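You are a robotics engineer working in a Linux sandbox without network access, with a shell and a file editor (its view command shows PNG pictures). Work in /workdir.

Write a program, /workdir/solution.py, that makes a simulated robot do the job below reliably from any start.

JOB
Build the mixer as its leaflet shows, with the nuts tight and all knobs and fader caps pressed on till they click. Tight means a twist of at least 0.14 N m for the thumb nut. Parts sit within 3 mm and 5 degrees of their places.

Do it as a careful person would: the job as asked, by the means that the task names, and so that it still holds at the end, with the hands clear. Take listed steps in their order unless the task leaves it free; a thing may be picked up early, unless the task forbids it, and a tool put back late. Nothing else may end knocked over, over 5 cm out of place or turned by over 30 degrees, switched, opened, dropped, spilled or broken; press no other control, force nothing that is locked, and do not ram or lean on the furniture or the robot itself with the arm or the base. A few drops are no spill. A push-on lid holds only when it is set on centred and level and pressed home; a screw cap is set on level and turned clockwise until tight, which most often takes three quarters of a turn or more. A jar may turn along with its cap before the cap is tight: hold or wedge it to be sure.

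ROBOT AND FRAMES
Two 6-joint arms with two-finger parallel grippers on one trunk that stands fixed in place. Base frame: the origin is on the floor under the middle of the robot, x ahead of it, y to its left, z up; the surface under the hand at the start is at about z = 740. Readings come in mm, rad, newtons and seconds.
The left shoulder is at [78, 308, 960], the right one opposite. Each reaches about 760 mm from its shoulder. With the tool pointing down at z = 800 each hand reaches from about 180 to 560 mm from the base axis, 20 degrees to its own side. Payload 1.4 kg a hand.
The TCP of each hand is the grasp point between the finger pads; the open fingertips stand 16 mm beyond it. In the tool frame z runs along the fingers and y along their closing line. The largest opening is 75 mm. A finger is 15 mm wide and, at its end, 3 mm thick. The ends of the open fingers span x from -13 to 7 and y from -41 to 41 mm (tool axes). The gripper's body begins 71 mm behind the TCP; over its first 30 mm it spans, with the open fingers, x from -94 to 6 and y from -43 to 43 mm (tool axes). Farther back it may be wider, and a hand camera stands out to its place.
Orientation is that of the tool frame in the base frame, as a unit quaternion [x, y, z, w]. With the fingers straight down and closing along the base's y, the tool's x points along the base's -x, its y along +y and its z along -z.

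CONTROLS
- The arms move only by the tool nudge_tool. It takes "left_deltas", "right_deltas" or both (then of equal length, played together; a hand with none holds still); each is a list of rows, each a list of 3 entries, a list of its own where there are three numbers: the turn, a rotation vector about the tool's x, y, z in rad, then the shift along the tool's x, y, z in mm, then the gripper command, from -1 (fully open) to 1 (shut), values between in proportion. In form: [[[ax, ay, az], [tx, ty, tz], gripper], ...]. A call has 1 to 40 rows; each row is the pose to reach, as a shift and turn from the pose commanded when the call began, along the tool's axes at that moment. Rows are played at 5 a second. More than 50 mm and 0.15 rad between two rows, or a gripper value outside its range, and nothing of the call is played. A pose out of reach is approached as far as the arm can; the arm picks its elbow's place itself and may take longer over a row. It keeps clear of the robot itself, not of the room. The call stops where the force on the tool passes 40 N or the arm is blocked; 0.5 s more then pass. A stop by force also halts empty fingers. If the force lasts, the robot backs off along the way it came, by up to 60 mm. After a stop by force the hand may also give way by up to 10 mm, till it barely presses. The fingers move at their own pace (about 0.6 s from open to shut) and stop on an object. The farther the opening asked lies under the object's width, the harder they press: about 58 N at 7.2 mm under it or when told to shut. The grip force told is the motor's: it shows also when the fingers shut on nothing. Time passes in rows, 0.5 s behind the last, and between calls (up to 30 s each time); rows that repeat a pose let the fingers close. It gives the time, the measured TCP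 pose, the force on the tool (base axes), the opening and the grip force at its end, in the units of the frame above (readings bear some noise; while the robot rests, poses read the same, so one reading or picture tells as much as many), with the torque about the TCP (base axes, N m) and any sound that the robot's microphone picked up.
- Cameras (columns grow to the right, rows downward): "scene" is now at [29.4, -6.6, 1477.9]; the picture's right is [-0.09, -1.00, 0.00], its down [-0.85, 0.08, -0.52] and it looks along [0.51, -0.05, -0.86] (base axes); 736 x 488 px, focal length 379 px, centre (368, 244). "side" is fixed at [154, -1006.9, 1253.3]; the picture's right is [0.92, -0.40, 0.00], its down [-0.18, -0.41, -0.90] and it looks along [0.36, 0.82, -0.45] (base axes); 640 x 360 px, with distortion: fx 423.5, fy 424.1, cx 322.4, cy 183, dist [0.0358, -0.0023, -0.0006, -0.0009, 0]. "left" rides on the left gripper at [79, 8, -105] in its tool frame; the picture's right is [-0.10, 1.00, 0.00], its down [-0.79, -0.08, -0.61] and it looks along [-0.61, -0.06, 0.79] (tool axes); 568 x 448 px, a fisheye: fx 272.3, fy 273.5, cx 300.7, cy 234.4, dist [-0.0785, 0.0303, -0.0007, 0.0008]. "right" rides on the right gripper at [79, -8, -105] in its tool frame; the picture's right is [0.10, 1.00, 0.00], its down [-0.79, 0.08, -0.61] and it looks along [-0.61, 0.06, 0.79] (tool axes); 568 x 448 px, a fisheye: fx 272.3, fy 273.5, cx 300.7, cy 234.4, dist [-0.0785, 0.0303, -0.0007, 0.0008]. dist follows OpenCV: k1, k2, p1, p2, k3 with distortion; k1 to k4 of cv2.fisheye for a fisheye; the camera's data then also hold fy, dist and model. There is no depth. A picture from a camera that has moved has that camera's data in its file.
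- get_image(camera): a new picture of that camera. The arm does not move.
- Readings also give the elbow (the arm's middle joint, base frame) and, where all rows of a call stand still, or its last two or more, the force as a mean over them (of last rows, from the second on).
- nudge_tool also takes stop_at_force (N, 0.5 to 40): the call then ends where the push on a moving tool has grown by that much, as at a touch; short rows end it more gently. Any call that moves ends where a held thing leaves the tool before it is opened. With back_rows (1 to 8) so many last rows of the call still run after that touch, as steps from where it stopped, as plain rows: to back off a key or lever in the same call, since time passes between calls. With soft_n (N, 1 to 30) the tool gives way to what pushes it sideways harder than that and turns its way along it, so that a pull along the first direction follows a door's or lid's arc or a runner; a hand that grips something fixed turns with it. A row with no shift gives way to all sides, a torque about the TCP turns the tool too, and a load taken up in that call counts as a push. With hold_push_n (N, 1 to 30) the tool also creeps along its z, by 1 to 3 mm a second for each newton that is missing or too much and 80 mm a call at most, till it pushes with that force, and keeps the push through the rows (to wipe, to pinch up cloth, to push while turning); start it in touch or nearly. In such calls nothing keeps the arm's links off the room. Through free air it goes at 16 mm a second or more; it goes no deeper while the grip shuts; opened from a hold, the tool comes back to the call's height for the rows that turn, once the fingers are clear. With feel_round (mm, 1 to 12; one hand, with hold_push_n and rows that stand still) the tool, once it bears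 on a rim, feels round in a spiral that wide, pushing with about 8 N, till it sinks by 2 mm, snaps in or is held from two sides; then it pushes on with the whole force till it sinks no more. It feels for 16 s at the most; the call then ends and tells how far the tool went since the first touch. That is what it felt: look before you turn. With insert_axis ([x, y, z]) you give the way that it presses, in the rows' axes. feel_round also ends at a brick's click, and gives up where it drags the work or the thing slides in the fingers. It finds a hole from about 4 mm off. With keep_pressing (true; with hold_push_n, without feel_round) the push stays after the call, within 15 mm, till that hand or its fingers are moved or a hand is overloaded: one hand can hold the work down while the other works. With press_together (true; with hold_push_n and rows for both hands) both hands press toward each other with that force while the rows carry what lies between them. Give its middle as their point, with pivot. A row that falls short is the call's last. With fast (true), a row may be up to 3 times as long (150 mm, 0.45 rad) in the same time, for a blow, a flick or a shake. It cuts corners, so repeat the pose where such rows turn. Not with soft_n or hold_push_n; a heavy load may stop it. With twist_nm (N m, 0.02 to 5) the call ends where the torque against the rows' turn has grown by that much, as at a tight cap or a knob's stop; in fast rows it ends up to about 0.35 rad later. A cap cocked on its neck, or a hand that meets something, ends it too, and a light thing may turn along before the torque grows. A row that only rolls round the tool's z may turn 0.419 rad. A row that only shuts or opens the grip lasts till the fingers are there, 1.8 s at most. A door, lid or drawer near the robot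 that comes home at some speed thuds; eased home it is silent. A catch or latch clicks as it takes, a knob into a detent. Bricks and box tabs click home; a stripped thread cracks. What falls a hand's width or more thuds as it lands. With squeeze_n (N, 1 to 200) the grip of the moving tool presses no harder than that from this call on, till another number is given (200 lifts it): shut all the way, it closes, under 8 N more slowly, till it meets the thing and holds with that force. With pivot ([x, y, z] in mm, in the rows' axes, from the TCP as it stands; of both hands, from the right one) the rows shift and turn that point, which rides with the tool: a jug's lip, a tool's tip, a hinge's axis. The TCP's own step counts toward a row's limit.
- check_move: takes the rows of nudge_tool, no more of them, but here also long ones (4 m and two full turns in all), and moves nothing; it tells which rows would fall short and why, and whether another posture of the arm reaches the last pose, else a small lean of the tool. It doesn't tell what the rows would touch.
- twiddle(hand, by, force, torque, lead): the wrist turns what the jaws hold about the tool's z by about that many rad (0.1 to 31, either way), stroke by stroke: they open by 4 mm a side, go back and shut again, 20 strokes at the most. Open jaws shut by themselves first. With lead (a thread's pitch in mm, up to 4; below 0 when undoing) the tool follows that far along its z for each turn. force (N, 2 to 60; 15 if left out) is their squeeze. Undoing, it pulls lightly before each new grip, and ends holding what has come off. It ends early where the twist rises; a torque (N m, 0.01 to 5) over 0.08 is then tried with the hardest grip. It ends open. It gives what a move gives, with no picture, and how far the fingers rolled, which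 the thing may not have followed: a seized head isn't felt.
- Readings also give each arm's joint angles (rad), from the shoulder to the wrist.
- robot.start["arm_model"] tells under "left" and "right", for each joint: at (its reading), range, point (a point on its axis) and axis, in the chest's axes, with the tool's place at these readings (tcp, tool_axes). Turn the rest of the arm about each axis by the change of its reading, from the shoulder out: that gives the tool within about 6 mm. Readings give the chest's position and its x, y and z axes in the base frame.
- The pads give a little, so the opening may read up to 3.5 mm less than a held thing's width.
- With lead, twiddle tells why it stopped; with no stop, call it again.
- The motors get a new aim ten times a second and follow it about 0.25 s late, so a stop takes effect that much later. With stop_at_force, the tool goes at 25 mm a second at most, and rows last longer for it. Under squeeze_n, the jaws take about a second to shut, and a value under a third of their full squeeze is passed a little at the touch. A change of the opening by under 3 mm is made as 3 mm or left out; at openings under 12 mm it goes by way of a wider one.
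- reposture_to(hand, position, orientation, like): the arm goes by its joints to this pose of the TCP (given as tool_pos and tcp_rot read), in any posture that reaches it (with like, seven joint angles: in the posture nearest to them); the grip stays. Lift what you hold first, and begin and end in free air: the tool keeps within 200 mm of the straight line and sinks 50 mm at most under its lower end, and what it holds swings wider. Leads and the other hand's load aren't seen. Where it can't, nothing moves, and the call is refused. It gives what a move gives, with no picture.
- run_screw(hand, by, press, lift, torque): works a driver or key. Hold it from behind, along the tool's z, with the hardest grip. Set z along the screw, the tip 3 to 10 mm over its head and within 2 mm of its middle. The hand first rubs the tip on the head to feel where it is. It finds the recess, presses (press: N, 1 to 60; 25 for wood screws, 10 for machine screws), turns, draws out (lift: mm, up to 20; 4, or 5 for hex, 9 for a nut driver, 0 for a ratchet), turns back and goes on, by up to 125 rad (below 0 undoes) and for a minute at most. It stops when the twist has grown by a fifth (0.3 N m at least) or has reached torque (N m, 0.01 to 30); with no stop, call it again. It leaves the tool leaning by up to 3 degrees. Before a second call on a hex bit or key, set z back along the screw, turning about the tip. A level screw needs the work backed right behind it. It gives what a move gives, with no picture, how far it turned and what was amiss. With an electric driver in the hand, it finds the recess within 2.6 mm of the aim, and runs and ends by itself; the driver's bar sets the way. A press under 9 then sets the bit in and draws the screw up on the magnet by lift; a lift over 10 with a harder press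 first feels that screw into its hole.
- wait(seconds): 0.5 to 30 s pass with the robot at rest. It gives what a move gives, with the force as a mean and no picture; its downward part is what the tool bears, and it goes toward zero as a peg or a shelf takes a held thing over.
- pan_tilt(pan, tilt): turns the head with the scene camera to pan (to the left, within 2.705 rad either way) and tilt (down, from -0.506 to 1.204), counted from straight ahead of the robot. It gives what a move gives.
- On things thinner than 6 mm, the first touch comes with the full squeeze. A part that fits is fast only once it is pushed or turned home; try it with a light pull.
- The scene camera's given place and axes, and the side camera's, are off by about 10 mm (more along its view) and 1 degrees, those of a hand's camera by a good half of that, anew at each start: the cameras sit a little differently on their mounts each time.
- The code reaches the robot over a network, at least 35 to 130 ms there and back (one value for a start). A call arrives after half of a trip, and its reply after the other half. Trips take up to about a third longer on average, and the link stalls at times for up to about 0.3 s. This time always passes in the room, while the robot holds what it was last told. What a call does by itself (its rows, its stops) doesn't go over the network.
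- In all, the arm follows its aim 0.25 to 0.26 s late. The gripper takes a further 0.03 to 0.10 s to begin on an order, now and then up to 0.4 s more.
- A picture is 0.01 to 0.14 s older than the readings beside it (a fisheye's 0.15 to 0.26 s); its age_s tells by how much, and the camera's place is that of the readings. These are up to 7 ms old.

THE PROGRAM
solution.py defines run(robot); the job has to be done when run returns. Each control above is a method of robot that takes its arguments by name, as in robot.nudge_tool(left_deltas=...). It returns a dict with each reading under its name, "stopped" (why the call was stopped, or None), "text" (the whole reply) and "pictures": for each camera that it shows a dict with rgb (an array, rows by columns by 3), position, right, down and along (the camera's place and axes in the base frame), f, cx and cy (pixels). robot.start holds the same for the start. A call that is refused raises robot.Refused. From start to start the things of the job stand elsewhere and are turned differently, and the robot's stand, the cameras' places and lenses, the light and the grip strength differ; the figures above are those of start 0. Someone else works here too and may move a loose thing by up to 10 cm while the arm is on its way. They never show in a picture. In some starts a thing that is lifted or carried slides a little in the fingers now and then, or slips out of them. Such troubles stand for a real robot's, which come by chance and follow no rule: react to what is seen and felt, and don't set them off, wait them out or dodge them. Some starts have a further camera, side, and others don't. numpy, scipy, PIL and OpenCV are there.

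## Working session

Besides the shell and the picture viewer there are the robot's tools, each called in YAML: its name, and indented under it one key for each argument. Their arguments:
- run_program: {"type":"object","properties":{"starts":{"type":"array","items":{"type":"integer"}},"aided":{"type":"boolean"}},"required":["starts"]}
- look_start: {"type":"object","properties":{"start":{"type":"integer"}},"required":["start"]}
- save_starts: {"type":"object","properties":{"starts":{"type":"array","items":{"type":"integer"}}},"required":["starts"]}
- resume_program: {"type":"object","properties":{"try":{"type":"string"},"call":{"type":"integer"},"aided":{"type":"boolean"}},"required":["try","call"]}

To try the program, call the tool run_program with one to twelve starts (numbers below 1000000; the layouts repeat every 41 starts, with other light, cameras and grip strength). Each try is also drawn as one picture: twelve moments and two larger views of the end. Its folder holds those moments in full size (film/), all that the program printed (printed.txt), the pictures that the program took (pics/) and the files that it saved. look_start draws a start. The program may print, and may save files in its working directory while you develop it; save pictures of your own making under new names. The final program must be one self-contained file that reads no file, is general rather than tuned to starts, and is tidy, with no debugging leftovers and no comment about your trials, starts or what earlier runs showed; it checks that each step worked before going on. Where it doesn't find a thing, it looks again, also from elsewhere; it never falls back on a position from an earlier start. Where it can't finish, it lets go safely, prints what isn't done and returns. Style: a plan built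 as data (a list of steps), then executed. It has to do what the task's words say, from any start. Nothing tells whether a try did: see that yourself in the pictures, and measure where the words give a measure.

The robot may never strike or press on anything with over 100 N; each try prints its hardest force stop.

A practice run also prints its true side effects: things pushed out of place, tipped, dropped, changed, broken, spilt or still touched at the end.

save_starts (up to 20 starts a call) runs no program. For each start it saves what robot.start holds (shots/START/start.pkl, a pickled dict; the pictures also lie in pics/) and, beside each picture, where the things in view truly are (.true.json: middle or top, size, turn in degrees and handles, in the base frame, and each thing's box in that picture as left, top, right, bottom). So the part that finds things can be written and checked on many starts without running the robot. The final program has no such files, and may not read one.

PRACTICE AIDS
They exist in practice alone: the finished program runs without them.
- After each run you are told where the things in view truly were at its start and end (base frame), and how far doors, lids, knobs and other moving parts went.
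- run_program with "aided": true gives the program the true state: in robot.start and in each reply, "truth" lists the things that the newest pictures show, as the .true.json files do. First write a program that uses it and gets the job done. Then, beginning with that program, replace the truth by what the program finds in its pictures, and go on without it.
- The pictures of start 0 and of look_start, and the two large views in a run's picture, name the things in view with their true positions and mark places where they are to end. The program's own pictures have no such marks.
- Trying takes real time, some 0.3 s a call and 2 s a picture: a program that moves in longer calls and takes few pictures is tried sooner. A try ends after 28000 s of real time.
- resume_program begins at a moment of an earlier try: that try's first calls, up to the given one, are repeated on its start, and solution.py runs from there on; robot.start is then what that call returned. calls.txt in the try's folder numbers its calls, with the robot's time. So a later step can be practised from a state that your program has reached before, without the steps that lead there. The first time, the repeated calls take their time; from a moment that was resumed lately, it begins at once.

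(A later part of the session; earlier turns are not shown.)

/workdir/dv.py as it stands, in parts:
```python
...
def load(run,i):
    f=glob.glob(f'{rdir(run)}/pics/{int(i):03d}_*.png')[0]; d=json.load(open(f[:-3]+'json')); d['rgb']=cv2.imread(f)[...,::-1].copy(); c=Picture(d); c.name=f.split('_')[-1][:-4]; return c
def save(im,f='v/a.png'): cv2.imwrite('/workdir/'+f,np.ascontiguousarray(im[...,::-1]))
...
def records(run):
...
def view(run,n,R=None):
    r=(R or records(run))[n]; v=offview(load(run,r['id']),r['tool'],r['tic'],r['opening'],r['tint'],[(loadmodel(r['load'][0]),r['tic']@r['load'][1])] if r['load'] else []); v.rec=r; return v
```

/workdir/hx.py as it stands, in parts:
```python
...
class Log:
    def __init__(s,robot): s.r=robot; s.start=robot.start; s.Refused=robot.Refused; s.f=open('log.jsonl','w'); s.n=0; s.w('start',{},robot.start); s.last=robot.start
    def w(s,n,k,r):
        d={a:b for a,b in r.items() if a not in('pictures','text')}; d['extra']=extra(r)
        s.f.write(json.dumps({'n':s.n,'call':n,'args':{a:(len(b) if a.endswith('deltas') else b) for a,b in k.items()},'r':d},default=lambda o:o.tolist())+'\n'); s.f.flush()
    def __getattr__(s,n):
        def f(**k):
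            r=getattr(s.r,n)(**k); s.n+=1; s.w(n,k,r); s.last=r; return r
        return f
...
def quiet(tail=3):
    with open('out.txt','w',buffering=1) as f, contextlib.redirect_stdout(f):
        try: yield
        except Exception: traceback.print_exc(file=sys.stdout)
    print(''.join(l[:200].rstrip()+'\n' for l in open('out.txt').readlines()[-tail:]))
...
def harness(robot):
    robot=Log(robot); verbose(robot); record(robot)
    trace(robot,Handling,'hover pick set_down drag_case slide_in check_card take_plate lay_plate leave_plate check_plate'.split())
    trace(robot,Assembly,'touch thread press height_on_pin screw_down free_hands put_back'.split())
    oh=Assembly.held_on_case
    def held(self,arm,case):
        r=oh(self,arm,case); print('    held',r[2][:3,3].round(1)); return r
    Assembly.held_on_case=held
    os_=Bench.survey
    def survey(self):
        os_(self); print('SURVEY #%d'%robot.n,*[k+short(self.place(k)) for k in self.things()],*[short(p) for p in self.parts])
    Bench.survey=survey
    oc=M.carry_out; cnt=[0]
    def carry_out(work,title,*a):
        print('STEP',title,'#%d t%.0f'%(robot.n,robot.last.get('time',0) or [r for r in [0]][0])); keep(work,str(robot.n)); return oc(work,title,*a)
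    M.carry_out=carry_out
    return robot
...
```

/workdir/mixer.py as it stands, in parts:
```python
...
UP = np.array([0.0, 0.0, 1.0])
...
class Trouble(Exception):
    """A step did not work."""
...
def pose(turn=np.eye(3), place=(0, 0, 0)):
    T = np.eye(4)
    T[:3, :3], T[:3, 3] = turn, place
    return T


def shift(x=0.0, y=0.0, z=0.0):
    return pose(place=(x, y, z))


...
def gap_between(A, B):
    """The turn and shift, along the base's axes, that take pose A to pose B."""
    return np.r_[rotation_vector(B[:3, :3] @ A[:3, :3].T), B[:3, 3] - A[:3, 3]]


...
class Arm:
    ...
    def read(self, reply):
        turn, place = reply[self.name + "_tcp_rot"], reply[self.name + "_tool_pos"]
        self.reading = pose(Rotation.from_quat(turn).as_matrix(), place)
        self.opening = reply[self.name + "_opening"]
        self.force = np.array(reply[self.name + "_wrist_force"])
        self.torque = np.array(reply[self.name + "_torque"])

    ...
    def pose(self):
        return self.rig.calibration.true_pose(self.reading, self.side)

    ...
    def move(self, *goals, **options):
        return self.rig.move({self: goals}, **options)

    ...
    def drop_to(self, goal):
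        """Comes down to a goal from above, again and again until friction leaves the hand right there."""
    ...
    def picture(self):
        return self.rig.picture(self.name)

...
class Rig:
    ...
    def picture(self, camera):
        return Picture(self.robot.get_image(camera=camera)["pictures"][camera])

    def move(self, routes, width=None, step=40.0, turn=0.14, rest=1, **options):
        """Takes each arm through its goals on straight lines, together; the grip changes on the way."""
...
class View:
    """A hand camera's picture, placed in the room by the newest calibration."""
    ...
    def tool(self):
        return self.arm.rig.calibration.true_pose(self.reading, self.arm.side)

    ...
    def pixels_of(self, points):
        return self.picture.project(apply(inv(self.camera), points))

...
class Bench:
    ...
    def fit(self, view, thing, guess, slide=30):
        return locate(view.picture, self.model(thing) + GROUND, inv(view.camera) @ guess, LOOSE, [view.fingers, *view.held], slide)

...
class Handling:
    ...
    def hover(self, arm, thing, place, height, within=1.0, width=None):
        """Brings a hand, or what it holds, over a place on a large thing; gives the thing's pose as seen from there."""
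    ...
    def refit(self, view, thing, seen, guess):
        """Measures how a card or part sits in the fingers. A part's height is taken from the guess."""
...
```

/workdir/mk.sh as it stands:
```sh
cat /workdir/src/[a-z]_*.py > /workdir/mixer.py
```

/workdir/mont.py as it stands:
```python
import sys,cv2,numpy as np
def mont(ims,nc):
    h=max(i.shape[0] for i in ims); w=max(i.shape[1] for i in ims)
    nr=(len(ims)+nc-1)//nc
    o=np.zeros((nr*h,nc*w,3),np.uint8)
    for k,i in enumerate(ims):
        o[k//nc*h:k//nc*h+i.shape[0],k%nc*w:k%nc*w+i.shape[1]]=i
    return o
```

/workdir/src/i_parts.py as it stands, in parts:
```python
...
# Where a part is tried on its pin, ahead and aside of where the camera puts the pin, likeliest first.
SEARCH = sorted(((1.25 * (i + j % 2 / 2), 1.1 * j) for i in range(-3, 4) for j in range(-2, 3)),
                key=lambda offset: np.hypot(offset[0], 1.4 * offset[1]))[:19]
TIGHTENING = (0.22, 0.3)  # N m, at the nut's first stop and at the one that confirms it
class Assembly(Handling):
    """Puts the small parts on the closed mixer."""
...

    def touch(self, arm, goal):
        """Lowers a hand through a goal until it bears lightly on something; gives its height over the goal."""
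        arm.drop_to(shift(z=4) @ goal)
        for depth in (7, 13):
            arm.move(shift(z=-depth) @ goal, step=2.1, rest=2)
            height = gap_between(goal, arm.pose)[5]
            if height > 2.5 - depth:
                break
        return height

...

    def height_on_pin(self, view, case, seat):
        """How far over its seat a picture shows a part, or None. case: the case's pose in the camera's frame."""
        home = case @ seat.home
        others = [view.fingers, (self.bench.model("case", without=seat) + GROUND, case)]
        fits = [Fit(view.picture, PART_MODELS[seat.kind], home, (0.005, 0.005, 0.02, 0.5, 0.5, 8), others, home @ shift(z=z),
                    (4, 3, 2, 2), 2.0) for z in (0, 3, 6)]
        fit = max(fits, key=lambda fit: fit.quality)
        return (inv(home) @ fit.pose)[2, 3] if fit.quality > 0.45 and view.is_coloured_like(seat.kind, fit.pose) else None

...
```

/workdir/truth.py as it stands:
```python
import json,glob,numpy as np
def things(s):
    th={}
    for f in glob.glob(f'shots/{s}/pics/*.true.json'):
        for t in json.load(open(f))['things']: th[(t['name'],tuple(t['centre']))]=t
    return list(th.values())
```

```bash
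cd /workdir; python3 - <<'E'
import pickle
s=pickle.load(open('shots/17/start.pkl','rb'))
print(s['arm_model']['right'])
E
python3 - <<'E'
from dv import *
R=records('029'); n=[k for k in R if 606<k<=628]
best=min(n,key=lambda k:norm(R[k]['tool'][:2,3]-(744,-113))); v=view('029',best,R); x,y=v.pixels_of(np.array([744,-113,746.])).astype(int)
im=v.picture.rgb[max(y-90,0):y+90,max(x-130,0):x+130][::-1,::-1]; save(cv2.resize(im,None,fx=3,fy=3,interpolation=cv2.INTER_CUBIC)); print(best,v.tool[:3,3])
E
```

```text
{'at': [0.5325, 0.2611, 0.0, 1.47061, 1.4029, 1.56521, 0.53023], 'range': [[-2.58309, 3.01942], [-1.53589, 2.05949], [0.0, 0.0], [0.03491, 3.05433], [-1.53589, 1.53589], [0.03491, 3.10669], [-2.05949, 2.05949]], 'point': [[60.0, -300.0, -40.9], [77.2, -289.8, 0.0], [77.2, -289.8, 0.0], [135.9, -255.2, 255.0], [352.6, -127.6, 275.0], [387.1, -107.3, 201.3], [353.2, -127.0, 165.7]], 'axis': [[0.0, 0.0, 1.0], [-0.5076, 0.8616, 0.0], [0.0, 0.0, 0.0], [-0.5076, 0.8616, 0.0], [-0.5076, 0.8616, 0.0], [-0.8615, -0.5076, -0.007], [0.0032, 0.0083, -1.0]], 'slides': [False, False, False, False, False, False, False], 'tcp': [309.6, -126.0, 34.6], 'tool_axes': [[-1.0, -0.0022, -0.0032], [-0.0022, 1.0, 0.0083], [0.0032, 0.0083, -1.0]]}
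615 [ 484.3  -129.07  920.99]
```

View /workdir/v/a.png

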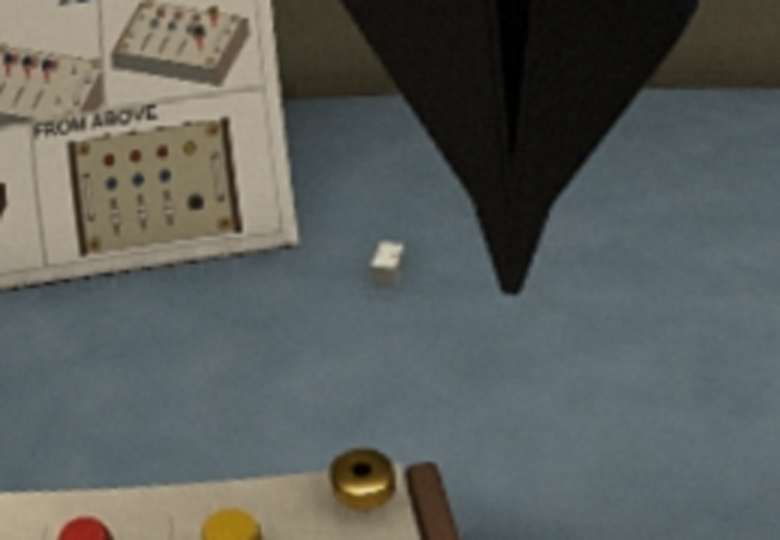

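```bash
cd /workdir; python3 - <<'E'
s=open('src/i_parts.py').read(); a=s.index('    def touch('); b=s.index('    def height_on_pin(')
s=s[:a]+'''    def touch(self, arm, goal, case):
        """Lowers a hand through a goal until its part bears lightly on something, and takes a look.

        Gives the view, the case's pose in it, and the part's pose in the case's frame.
        """
        arm.drop_to(shift(z=4) @ goal)
        for depth in (7, 13):
            arm.move(shift(z=-depth) @ goal, step=2.1, rest=2)
            if gap_between(goal, arm.pose)[5] > 2.5 - depth:
                break
        view = View(arm)
        seen = view.camera @ self.bench.fit(view, "case", case, 8).pose
        return view, seen, inv(seen) @ view.tool @ arm.load.pose

    def thread(self, arm, seat):
        """Slips the part in a hand over its pin; gives the case's pose.

        A first touch beside the hole tells how high the part sits in the fingers, which the camera alone cannot.
        """
        case, pin = self.hover(arm, "case", seat.top, 12, 2.0), seat.top[:3, 3]
        view, seen, part = self.touch(arm, case @ seat.top @ inv(arm.load.pose) @ shift(y=4.5), case)
        if abs(part[2, 3] - pin[2]) > 7:
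            raise Trouble(f"the {seat.kind} part does not meet its pin")
        sight = part[:3, 3] + 8 * UP - (inv(seen) @ view.camera)[:3, 3]
        self.refit(view, "case", seen, inv(view.tool) @ seen @ shift(*sight * (pin[2] - part[2, 3]) / sight[2]) @ part)
        goal, make_up = seat.top @ inv(arm.load.pose), np.zeros(2)
        for ahead, aside in SEARCH:
            wanted = (ahead * np.cross(goal[:3, 1], UP) + aside * goal[:3, 1])[:2]
            off = self.touch(arm, case @ shift(*wanted + make_up) @ goal, case)[2][:3, 3] - pin
            if off[2] < (-1.3 if seat.kind == "nut" else -4):
                if norm(off[:2]) < 3.5:
                    return case
                break
            make_up += 0.7 * np.clip(wanted - off[:2], -2, 2)
        raise Trouble(f"the {seat.kind} part does not go over its pin")

'''+s[b:]
s=s.replace('''SEARCH = sorted(((1.25 * (i + j % 2 / 2), 1.1 * j) for i in range(-3, 4) for j in range(-2, 3)),
                key=lambda offset: np.hypot(offset[0], 1.4 * offset[1]))[:19]''','''SEARCH = [(0, 0)] + sorted(((1.2 * (i + j % 2 / 2), 1.0 * j) for i in range(-3, 4) for j in range(-2, 3)),
                           key=lambda offset: np.hypot(offset[0], 1.4 * offset[1]))[:19]''')
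open('src/i_parts.py','w').write(s)
s=open('hx.py').read()
s=s.replace("'touch thread press","'thread press")
s=s.replace('''    oh=Assembly.held_on_case
    def held(self,arm,case):
        r=oh(self,arm,case); print('    held',r[2][:3,3].round(1)); return r
    Assembly.held_on_case=held
''','''    oh=Assembly.touch; ot=Assembly.thread; cur=[None]
    def thread(self,arm,seat): cur[0]=seat; return ot(self,arm,seat)
    def touch(self,arm,goal,case):
        r=oh(self,arm,goal,case); off=r[2][:3,3]-cur[0].top[:3,3]; ac=(inv(case)@goal)[:3,1]; print('    held (%.1f,%.1f,%.1f)'%(off@np.cross(ac,UP),off@ac,off[2])); return r
    Assembly.touch=touch; Assembly.thread=thread
''')
s=s.replace("robot.last.get('time',0) or [r for r in [0]][0]","robot.t").replace("s.n+=1; s.w(n,k,r); s.last=r;","s.n+=1; s.w(n,k,r); s.last=r; s.t=r.get('time',s.t);").replace("s.n=0; s.w('start'","s.n=0; s.t=0; s.w('start'")
open('hx.py','w').write(s)
s=open('sm.py').read().replace("line+=' h'+re.sub(r'\\s+',' ',l[9:]).replace('[ ','[')","line+=' '+l[9:]")
open('sm.py','w').write(s)
E
sh mk.sh; cat > solution.py <<'E'
import sys; sys.path.insert(0,'/workdir')
from hx import *
def run(robot):
  with quiet(1):
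    M.run(harness(robot))
E
cp solution.py full.py; python3 -c "import hx"; df -h /workdir | tail -1; du -sh runs
```

```text
/dev/vda        252G  3.4G   78G   5% /
845M	runs
```

run_program:
  starts: [1,2,4,7,10,12,13,16]
  aided: true

```text
start 1: the program ran to its end; ended at 1184 s after 601 calls; force stops 0; side effects: none; picture: runs/030_start1/film.png
truly, at the start (base frame, mm): mixer case middle [572.0, 108.0, 770.0], turned -79.0 degrees; channel card middle [529.0, 442.0, 776.0], turned -90.0 degrees; channel card middle [528.0, 310.0, 776.0], turned -90.0 degrees; channel card middle [528.0, 398.0, 776.0], turned -90.0 degrees; main card middle [528.0, 354.0, 776.0], turned -90.0 degrees; faceplate middle [541.0, -284.0, 758.0], turned -98.0 degrees; thumb nut middle [703.0, 504.0, 746.0], turned -38.0 degrees; thumb nut middle [343.0, 424.0, 746.0], turned 132.0 degrees; thumb nut middle [374.0, 194.0, 746.0], turned -152.0 degrees; thumb nut middle [337.0, -208.0, 746.0], turned -106.0 degrees; red knob middle [327.0, 269.0, 749.0], turned 23.0 degrees; red knob middle [419.0, 278.0, 749.0], turned -171.0 degrees; red knob middle [378.0, -21.0, 749.0], turned 4.0 degrees; blue knob middle [557.0, 506.0, 749.0], turned -95.0 degrees; blue knob middle [590.0, -108.0, 749.0], turned -139.0 degrees; blue knob middle [388.0, 361.0, 749.0], turned 122.0 degrees
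truly, at the end (base frame, mm): mixer case middle [404.0, 18.0, 770.0], turned -88.0 degrees; channel card middle [402.0, 87.0, 778.0], turned -87.0 degrees; channel card middle [405.0, -5.0, 778.0], turned -88.0 degrees; channel card middle [403.0, 41.0, 778.0], turned -88.0 degrees; main card middle [407.0, -51.0, 778.0], turned -88.0 degrees; faceplate middle [404.0, 19.0, 808.0], turned -87.0 degrees; thumb nut middle [703.0, 504.0, 746.0], turned -38.0 degrees; thumb nut middle [475.0, 133.0, 799.0], turned 89.0 degrees; thumb nut middle [324.0, 126.0, 799.0], turned 140.0 degrees; thumb nut middle [325.0, -171.0, 746.0], turned -82.0 degrees; red knob middle [327.0, 269.0, 749.0], turned 23.0 degrees; red knob middle [419.0, 278.0, 749.0], turned -171.0 degrees; red knob middle [322.0, -275.0, 749.0], turned -37.0 degrees; blue knob middle [557.0, 506.0, 749.0], turned -95.0 degrees; blue knob middle [590.0, -108.0, 749.0], turned -139.0 degrees; blue knob middle [388.0, 361.0, 749.0], turned 122.0 degrees
Not done: thumb nut 3, thumb nut 4, red gain knob 1, red gain knob 2, red gain knob 3, blue tone knob 1, blue tone knob 2, blue tone knob 3, black main knob, yellow knob, fader cap 1, fader cap 2, fad

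start 2: the program ran to its end; ended at 2011 s after 966 calls; force stops 0; side effects: none; picture: runs/030_start2/film.png
truly, at the start (base frame, mm): mixer case middle [616.0, 30.0, 770.0], turned -90.0 degrees; channel card middle [590.0, 401.0, 776.0], turned -85.0 degrees; channel card middle [602.0, 269.0, 776.0], turned -85.0 degrees; channel card middle [594.0, 357.0, 776.0], turned -85.0 degrees; main card middle [598.0, 313.0, 776.0], turned -85.0 degrees; faceplate middle [634.0, -312.0, 758.0], turned -179.0 degrees; thumb nut middle [468.0, 405.0, 746.0], turned 22.0 degrees; thumb nut middle [656.0, 504.0, 746.0], turned 34.0 degrees; thumb nut middle [424.0, -67.0, 746.0], turned -30.0 degrees; thumb nut middle [439.0, 58.0, 746.0], turned 177.0 degrees; red knob middle [477.0, 143.0, 749.0], turned 27.0 degrees; red knob middle [416.0, 12.0, 749.0], turned 112.0 degrees; red knob middle [516.0, -194.0, 749.0], turned -85.0 degrees; blue knob middle [433.0, 236.0, 749.0], turned 107.0 degrees; blue knob middle [448.0, -121.0, 749.0], turned 39.0 degrees; blue knob middle [459.0, 329.0, 749.0], turned 70.0 degrees
truly, at the end (base frame, mm): mixer case middle [444.0, 13.0, 770.0], turned -87.0 degrees; channel card middle [440.0, 81.0, 778.0], turned -86.0 degrees; channel card middle [445.0, -10.0, 778.0], turned -86.0 degrees; channel card middle [442.0, 35.0, 778.0], turned -86.0 degrees; main card middle [449.0, -56.0, 778.0], turned -87.0 degrees; faceplate middle [445.0, 13.0, 808.0], turned -86.0 degrees; thumb nut middle [513.0, 128.0, 799.0], turned -16.0 degrees; thumb nut middle [527.0, -94.0, 799.0], turned -41.0 degrees; thumb nut middle [375.0, -103.0, 799.0], turned -164.0 degrees; thumb nut middle [362.0, 119.0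, 799.0], turned 127.0 degrees; red knob middle [492.0, 85.0, 803.0], turned -1.0 degrees; red knob middle [497.0, -7.0, 803.0], turned -6.0 degrees; red knob middle [494.0, 38.0, 803.0], turned -68.0 degrees; blue knob middle [456.0, 36.0, 803.0], turned 154.0 degrees; blue knob middle [459.0, -9.0, 803.0], turned 117.0 degrees; blue knob middle [454.0, 82.0, 803.0], turned 42.0 degrees
The mixer is built.

start 4: the program ran to its end; ended at 2142 s after 1056 calls; force stops 0; side effects: none; picture: runs/030_start4/film.png
truly, at the start (base frame, mm): mixer case middle [675.0, -14.0, 770.0], turned -95.0 degrees; channel card middle [650.0, 355.0, 776.0], turned -89.0 degrees; channel card middle [653.0, 223.0, 776.0], turned -89.0 degrees; channel card middle [651.0, 311.0, 776.0], turned -89.0 degrees; main card middle [652.0, 267.0, 776.0], turned -89.0 degrees; faceplate middle [760.0, -406.0, 758.0], turned 40.0 degrees; thumb nut middle [444.0, 172.0, 746.0], turned -15.0 degrees; thumb nut middle [479.0, 123.0, 746.0], turned 175.0 degrees; thumb nut middle [439.0, 23.0, 746.0], turned 36.0 degrees; thumb nut middle [451.0, -285.0, 746.0], turned 57.0 degrees; red knob middle [427.0, 128.0, 749.0], turned 143.0 degrees; red knob middle [532.0, 392.0, 749.0], turned 116.0 degrees; red knob middle [493.0, -247.0, 749.0], turned -136.0 degrees; blue knob middle [440.0, -162.0, 749.0], turned 127.0 degrees; blue knob middle [521.0, -59.0, 749.0], turned -40.0 degrees; blue knob middle [444.0, -49.0, 749.0], turned 83.0 degrees
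truly, at the end (base frame, mm): mixer case middle [483.0, 2.0, 770.0], turned -88.0 degrees; channel card middle [481.0, 71.0, 778.0], turned -88.0 degrees; channel card middle [484.0, -21.0, 778.0], turned -88.0 degrees; channel card middle [482.0, 24.0, 778.0], turned -88.0 degrees; main card middle [486.0, -67.0, 778.0], turned -88.0 degrees; faceplate middle [483.0, 2.0, 808.0], turned -88.0 degrees; thumb nut middle [563.0, -106.0, 799.0], turned -6.0 degrees; thumb nut middle [403.0, 110.0, 799.0], turned 127.0 degrees; thumb nut middle [555.0, 115.0, 799.0], turned 7.0 degrees; thumb nut middle [411.0, -112.0, 799.0], turned 89.0 degrees; red knob middle [533.0, 73.0, 803.0], turned 141.0 degrees; red knob middle [534.0, 26.0, 803.0], turned 73.0 degrees; red knob middle [536.0, -20.0, 803.0], turned -103.0 degrees; blue knob middle [498.0, -21.0, 803.0], turned 69.0 degrees; blue knob middle [496.0, 25.0, 803.0], turned -142.0 degrees; blue knob middle [495.0, 72.0, 803.0], turned 84.0 degrees
The mixer is built.

start 7: the program ran to its end; ended at 1076 s after 558 calls; force stops 0; side effects: none; picture: runs/030_start7/film.png
truly, at the start (base frame, mm): mixer case middle [596.0, 14.0, 770.0], turned -89.0 degrees; channel card middle [579.0, 363.0, 776.0], turned -92.0 degrees; channel card middle [574.0, 231.0, 776.0], turned -92.0 degrees; channel card middle [578.0, 319.0, 776.0], turned -92.0 degrees; main card middle [576.0, 275.0, 776.0], turned -92.0 degrees; faceplate middle [744.0, -406.0, 758.0], turned -95.0 degrees; thumb nut middle [454.0, 222.0, 746.0], turned -88.0 degrees; thumb nut middle [401.0, 208.0, 746.0], turned 56.0 degrees; thumb nut middle [452.0, -88.0, 746.0], turned 82.0 degrees; thumb nut middle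 [475.0, -354.0, 746.0], turned 153.0 degrees; red knob middle [382.0, 113.0, 749.0], turned -2.0 degrees; red knob middle [380.0, 261.0, 749.0], turned 33.0 degrees; red knob middle [402.0, -167.0, 749.0], turned -149.0 degrees; blue knob middle [697.0, 328.0, 749.0], turned -92.0 degrees; blue knob middle [500.0, -158.0, 749.0], turned -164.0 degrees; blue knob middle [429.0, 103.0, 749.0], turned 170.0 degrees
truly, at the end (base frame, mm): mixer case middle [437.0, 3.0, 770.0], turned -90.0 degrees; channel card middle [437.0, 72.0, 778.0], turned -90.0 degrees; channel card middle [437.0, -20.0, 778.0], turned -90.0 degrees; channel card middle [437.0, 26.0, 778.0], turned -90.0 degrees; main card middle [437.0, -67.0, 778.0], turned -90.0 degrees; faceplate middle [438.0, 3.0, 808.0], turned -90.0 degrees; thumb nut middle [514.0, 113.0, 799.0], turned -101.0 degrees; thumb nut middle [362.0, 114.0, 799.0], turned -12.0 degrees; thumb nut middle [360.0, -256.0, 746.0], turned 67.0 degrees; thumb nut middle [361.0, -313.0, 746.0], turned 159.0 degrees; red knob middle [370.0, 324.0, 749.0], turned 28.0 degrees; red knob middle [380.0, 261.0, 749.0], turned 33.0 degrees; red knob middle [402.0, -167.0, 749.0], turned -149.0 degrees; blue knob middle [697.0, 328.0, 749.0], turned -92.0 degrees; blue knob middle [515.0, -250.0, 749.0], turned -166.0 degrees; blue knob middle [370.0, 384.0, 749.0], turned -147.0 degrees
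Not done: thumb nut 3, thumb nut 4, red gain knob 1, red gain knob 2, red gain knob 3, blue tone knob 1, blue tone knob 2, blue tone knob 3, black main knob, yellow knob, fader cap 1, fader cap 2, fad

start 10: the program ran to its end; ended at 2 s after 1 calls; force stops 0; side effects: none; picture: runs/030_start10/film.png
truly, at the start (base frame, mm): mixer case middle [622.0, 4.0, 770.0], turned 76.0 degrees; channel card middle [627.0, 383.0, 776.0], turned -75.0 degrees; channel card middle [661.0, 255.0, 776.0], turned -75.0 degrees; channel card middle [639.0, 340.0, 776.0], turned -75.0 degrees; main card middle [650.0, 298.0, 776.0], turned -75.0 degrees; faceplate middle [673.0, -339.0, 758.0], turned -117.0 degrees; thumb nut middle [406.0, 168.0, 746.0], turned -79.0 degrees; thumb nut middle [463.0, 183.0, 746.0], turned -93.0 degrees; thumb nut middle [499.0, -210.0, 746.0], turned 146.0 degrees; thumb nut middle [501.0, -269.0, 746.0], turned -100.0 degrees; red knob middle [375.0, 292.0, 749.0], turned -67.0 degrees; red knob middle [508.0, 349.0, 749.0], turned -15.0 degrees; red knob middle [508.0, -319.0, 749.0], turned 105.0 degrees; blue knob middle [507.0, 429.0, 749.0], turned 22.0 degrees; blue knob middle [492.0, -382.0, 749.0], turned -76.0 degrees; blue knob middle [523.0, 476.0, 749.0], turned -145.0 degrees
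truly, at the end (base frame, mm): mixer case middle [622.0, 4.0, 770.0], turned 76.0 degrees; channel card middle [627.0, 383.0, 776.0], turned -75.0 degrees; channel card middle [661.0, 255.0, 776.0], turned -75.0 degrees; channel card middle [639.0, 340.0, 776.0], turned -75.0 degrees; main card middle [650.0, 298.0, 776.0], turned -75.0 degrees; faceplate middle [673.0, -339.0, 758.0], turned -117.0 degrees; thumb nut middle [406.0, 168.0, 746.0], turned -79.0 degrees; thumb nut middle [463.0, 183.0, 746.0], turned -93.0 degrees; thumb nut middle [499.0, -210.0, 746.0], turned 146.0 degrees; thumb nut middle [501.0, -269.0, 746.0], turned -100.0 degrees; red knob middle [375.0, 292.0, 749.0], turned -67.0 degrees; red knob middle [508.0, 349.0, 749.0], turned -15.0 degrees; red knob middle [508.0, -319.0, 749.0], turned 105.0 degrees; blue knob middle [507.0, 429.0, 749.0], turned 22.0 degrees; blue knob middle [492.0, -382.0, 749.0], turned -76.0 degrees; blue knob middle [523.0, 476.0, 749.0], turned -145.0 degrees
Not done: case in front of the robot, card of channel 1, card of channel 2, card of channel 3, main card, faceplate, thumb nut 1, thumb nut 2, thumb nut 3, thumb nut 4, red gain knob 1, red gain knob

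start 12: the program ran to its end; ended at 1935 s after 905 calls; force stops 0; side effects: none; picture: runs/030_start12/film.png
truly, at the start (base frame, mm): mixer case middle [557.0, -74.0, 770.0], turned -88.0 degrees; channel card middle [522.0, 289.0, 776.0], turned -85.0 degrees; channel card middle [534.0, 157.0, 776.0], turned -85.0 degrees; channel card middle [526.0, 245.0, 776.0], turned -85.0 degrees; main card middle [530.0, 201.0, 776.0], turned -85.0 degrees; faceplate middle [552.0, -402.0, 758.0], turned -111.0 degrees; thumb nut middle [377.0, 110.0, 746.0], turned -3.0 degrees; thumb nut middle [385.0, 226.0, 746.0], turned 6.0 degrees; thumb nut middle [425.0, -152.0, 746.0], turned 141.0 degrees; thumb nut middle [385.0, -428.0, 746.0], turned -53.0 degrees; red knob middle [328.0, -131.0, 749.0], turned -41.0 degrees; red knob middle [335.0, 232.0, 749.0], turned -178.0 degrees; red knob middle [344.0, -357.0, 749.0], turned 55.0 degrees; blue knob middle [379.0, 338.0, 749.0], turned 106.0 degrees; blue knob middle [347.0, 56.0, 749.0], turned 17.0 degrees; blue knob middle [391.0, 38.0, 749.0], turned 29.0 degrees
truly, at the end (base frame, mm): mixer case middle [416.0, -29.0, 770.0], turned -97.0 degrees; channel card middle [425.0, 40.0, 778.0], turned -97.0 degrees; channel card middle [413.0, -52.0, 778.0], turned -97.0 degrees; channel card middle [420.0, -6.0, 778.0], turned -97.0 degrees; main card middle [408.0, -97.0, 778.0], turned -97.0 degrees; faceplate middle [417.0, -30.0, 808.0], turned -98.0 degrees; thumb nut middle [355.0, 91.0, 799.0], turned -17.0 degrees; thumb nut middle [506.0, 71.0, 799.0], turned -2.0 degrees; thumb nut middle [477.0, -149.0, 799.0], turned 87.0 degrees; thumb nut middle [327.0, -129.0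, 799.0], turned 1.0 degrees; red knob middle [471.0, -13.0, 803.0], turned -29.0 degrees; red knob middle [476.0, 33.0, 803.0], turned 88.0 degrees; red knob middle [465.0, -58.0, 803.0], turned 171.0 degrees; blue knob middle [433.0, -8.0, 803.0], turned 117.0 degrees; blue knob middle [439.0, 38.0, 803.0], turned 29.0 degrees; blue knob middle [427.0, -53.0, 803.0], turned -80.0 degrees
The mixer is built.

start 13: the program ran to its end; ended at 2129 s after 1056 calls; force stops 0; side effects: none; picture: runs/030_start13/film.png
truly, at the start (base frame, mm): mixer case middle [631.0, -100.0, 770.0], turned -95.0 degrees; channel card middle [648.0, 297.0, 776.0], turned -124.0 degrees; channel card middle [573.0, 188.0, 776.0], turned -124.0 degrees; channel card middle [623.0, 261.0, 776.0], turned -124.0 degrees; main card middle [598.0, 225.0, 776.0], turned -124.0 degrees; faceplate middle [679.0, -403.0, 758.0], turned -13.0 degrees; thumb nut middle [433.0, 85.0, 746.0], turned 173.0 degrees; thumb nut middle [499.0, 53.0, 746.0], turned -138.0 degrees; thumb nut middle [402.0, -206.0, 746.0], turned -174.0 degrees; thumb nut middle [398.0, -135.0, 746.0], turned 178.0 degrees; red knob middle [451.0, 154.0, 749.0], turned 100.0 degrees; red knob middle [451.0, -194.0, 749.0], turned -59.0 degrees; red knob middle [408.0, -30.0, 749.0], turned 132.0 degrees; blue knob middle [426.0, 217.0, 749.0], turned 159.0 degrees; blue knob middle [446.0, 22.0, 749.0], turned -101.0 degrees; blue knob middle [389.0, 276.0, 749.0], turned 137.0 degrees
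truly, at the end (base frame, mm): mixer case middle [443.0, 6.0, 770.0], turned -89.0 degrees; channel card middle [443.0, 75.0, 778.0], turned -89.0 degrees; channel card middle [443.0, -17.0, 778.0], turned -89.0 degrees; channel card middle [443.0, 29.0, 778.0], turned -89.0 degrees; main card middle [444.0, -63.0, 778.0], turned -89.0 degrees; faceplate middle [444.0, 6.0, 808.0], turned -89.0 degrees; thumb nut middle [366.0, 116.0, 799.0], turned 124.0 degrees; thumb nut middle [520.0, -105.0, 799.0], turned 97.0 degrees; thumb nut middle [518.0, 117.0, 799.0], turned -121.0 degrees; thumb nut middle [368.0, -106.0, 799.0], turned -172.0 degrees; red knob middle [495.0, 75.0, 803.0], turned 174.0 degrees; red knob middle [495.0, -16.0, 803.0], turned -162.0 degrees; red knob middle [495.0, 29.0, 803.0], turned 147.0 degrees; blue knob middle [457.0, 75.0, 803.0], turned 158.0 degrees; blue knob middle [457.0, -17.0, 803.0], turned 93.0 degrees; blue knob middle [457.0, 29.0, 803.0], turned 32.0 degrees
The mixer is built.

start 16: the program ran to its end; ended at 1485 s after 776 calls; force stops 0; side effects: none; picture: runs/030_start16/film.png
truly, at the start (base frame, mm): mixer case middle [589.0, 22.0, 770.0], turned -86.0 degrees; channel card middle [639.0, 361.0, 776.0], turned -95.0 degrees; channel card middle [627.0, 230.0, 776.0], turned -95.0 degrees; channel card middle [635.0, 317.0, 776.0], turned -95.0 degrees; main card middle [631.0, 274.0, 776.0], turned -95.0 degrees; faceplate middle [621.0, -332.0, 758.0], turned -85.0 degrees; thumb nut middle [501.0, 290.0, 746.0], turned 106.0 degrees; thumb nut middle [457.0, 184.0, 746.0], turned 155.0 degrees; thumb nut middle [477.0, -278.0, 746.0], turned 67.0 degrees; thumb nut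 middle [394.0, -46.0, 746.0], turned -101.0 degrees; red knob middle [701.0, 430.0, 749.0], turned -150.0 degrees; red knob middle [400.0, -115.0, 749.0], turned -134.0 degrees; red knob middle [423.0, 133.0, 749.0], turned 175.0 degrees; blue knob middle [433.0, -61.0, 749.0], turned 65.0 degrees; blue knob middle [434.0, 22.0, 749.0], turned 132.0 degrees; blue knob middle [378.0, 311.0, 749.0], turned 71.0 degrees
truly, at the end (base frame, mm): mixer case middle [435.0, 45.0, 770.0], turned -88.0 degrees; channel card middle [433.0, 114.0, 778.0], turned -88.0 degrees; channel card middle [435.0, 23.0, 778.0], turned -88.0 degrees; channel card middle [434.0, 68.0, 778.0], turned -88.0 degrees; main card middle [437.0, -24.0, 778.0], turned -88.0 degrees; faceplate middle [435.0, 45.0, 808.0], turned -88.0 degrees; thumb nut middle [516.0, -76.0, 799.0], turned 39.0 degrees; thumb nut middle [363.0, -68.0, 799.0], turned 55.0 degrees; thumb nut middle [507.0, 159.0, 799.0], turned 146.0 degrees; thumb nut middle [355.0, 154.0, 799.0], turned -67.0 degrees; red knob middle [701.0, 430.0, 749.0], turned -150.0 degrees; red knob middle [363.0, -242.0, 749.0], turned -149.0 degrees; red knob middle [367.0, 194.0, 749.0], turned -170.0 degrees; blue knob middle [421.0, -180.0, 749.0], turned 49.0 degrees; blue knob middle [361.0, -181.0, 749.0], turned 42.0 degrees; blue knob middle [378.0, 311.0, 749.0], turned 71.0 degrees
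Not done: thumb nut 4, red gain knob 1, red gain knob 2, red gain knob 3, blue tone knob 1, blue tone knob 2, blue tone knob 3, black main knob, yellow knob, fader cap 1, fader cap 2, fader cap 3, las
```

```bash
cd /workdir; ls; wc -l src/*.py; ls -d tries/* 2>/dev/null | tail -20; ls
```

```text
__pycache__
cal.pkl
crop.py
dv.py
exp1.py
full.py
gs.pkl
gs2.pkl
hx.py
ids.sh
kin.py
lg.py
lib.py
mdl.py
mixer.py
mk.sh
mont.py
nutviews.pkl
o.sh
pics
poses.pkl
poses2.pkl
runs
shots
show.py
sm.py
solution.py
src
start0
sv.py
t1.py
t10.py
t11.py
t12.py
t13.py
t14.py
t15.py
t16.py
t17.py
t18.py
t19.py
t2.py
t20.py
t21.py
t22.py
t23.py
t24.py
t25.py
t26.py
t3.py
t4.py
t4b.py
t4c.py
t5.py
t6.py
t7.py
t8.py
t9.py
trk.py
truth.py
v
   151 src/a_geometry.py
   265 src/b_vision.py
   125 src/c_models.py
   270 src/d_rig.py
   181 src/e_views.py
   162 src/f_bench.py
   314 src/g_planning.py
   299 src/h_work.py
   185 src/i_parts.py
    50 src/j_plan.py
  2002 total
__pycache__
cal.pkl
crop.py
dv.py
exp1.py
full.py
gs.pkl
gs2.pkl
hx.py
ids.sh
kin.py
lg.py
lib.py
mdl.py
mixer.py
mk.sh
mont.py
nutviews.pkl
o.sh
pics
poses.pkl
poses2.pkl
runs
shots
show.py
sm.py
solution.py
src
start0
sv.py
t1.py
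t10.py
t11.py
t12.py
t13.py
t14.py
t15.py
t16.py
t17.py
t18.py
t19.py
t2.py
t20.py
t21.py
t22.py
t23.py
t24.py
t25.py
t26.py
t3.py
t4.py
t4b.py
t4c.py
t5.py
t6.py
t7.py
t8.py
t9.py
trk.py
truth.py
v
```

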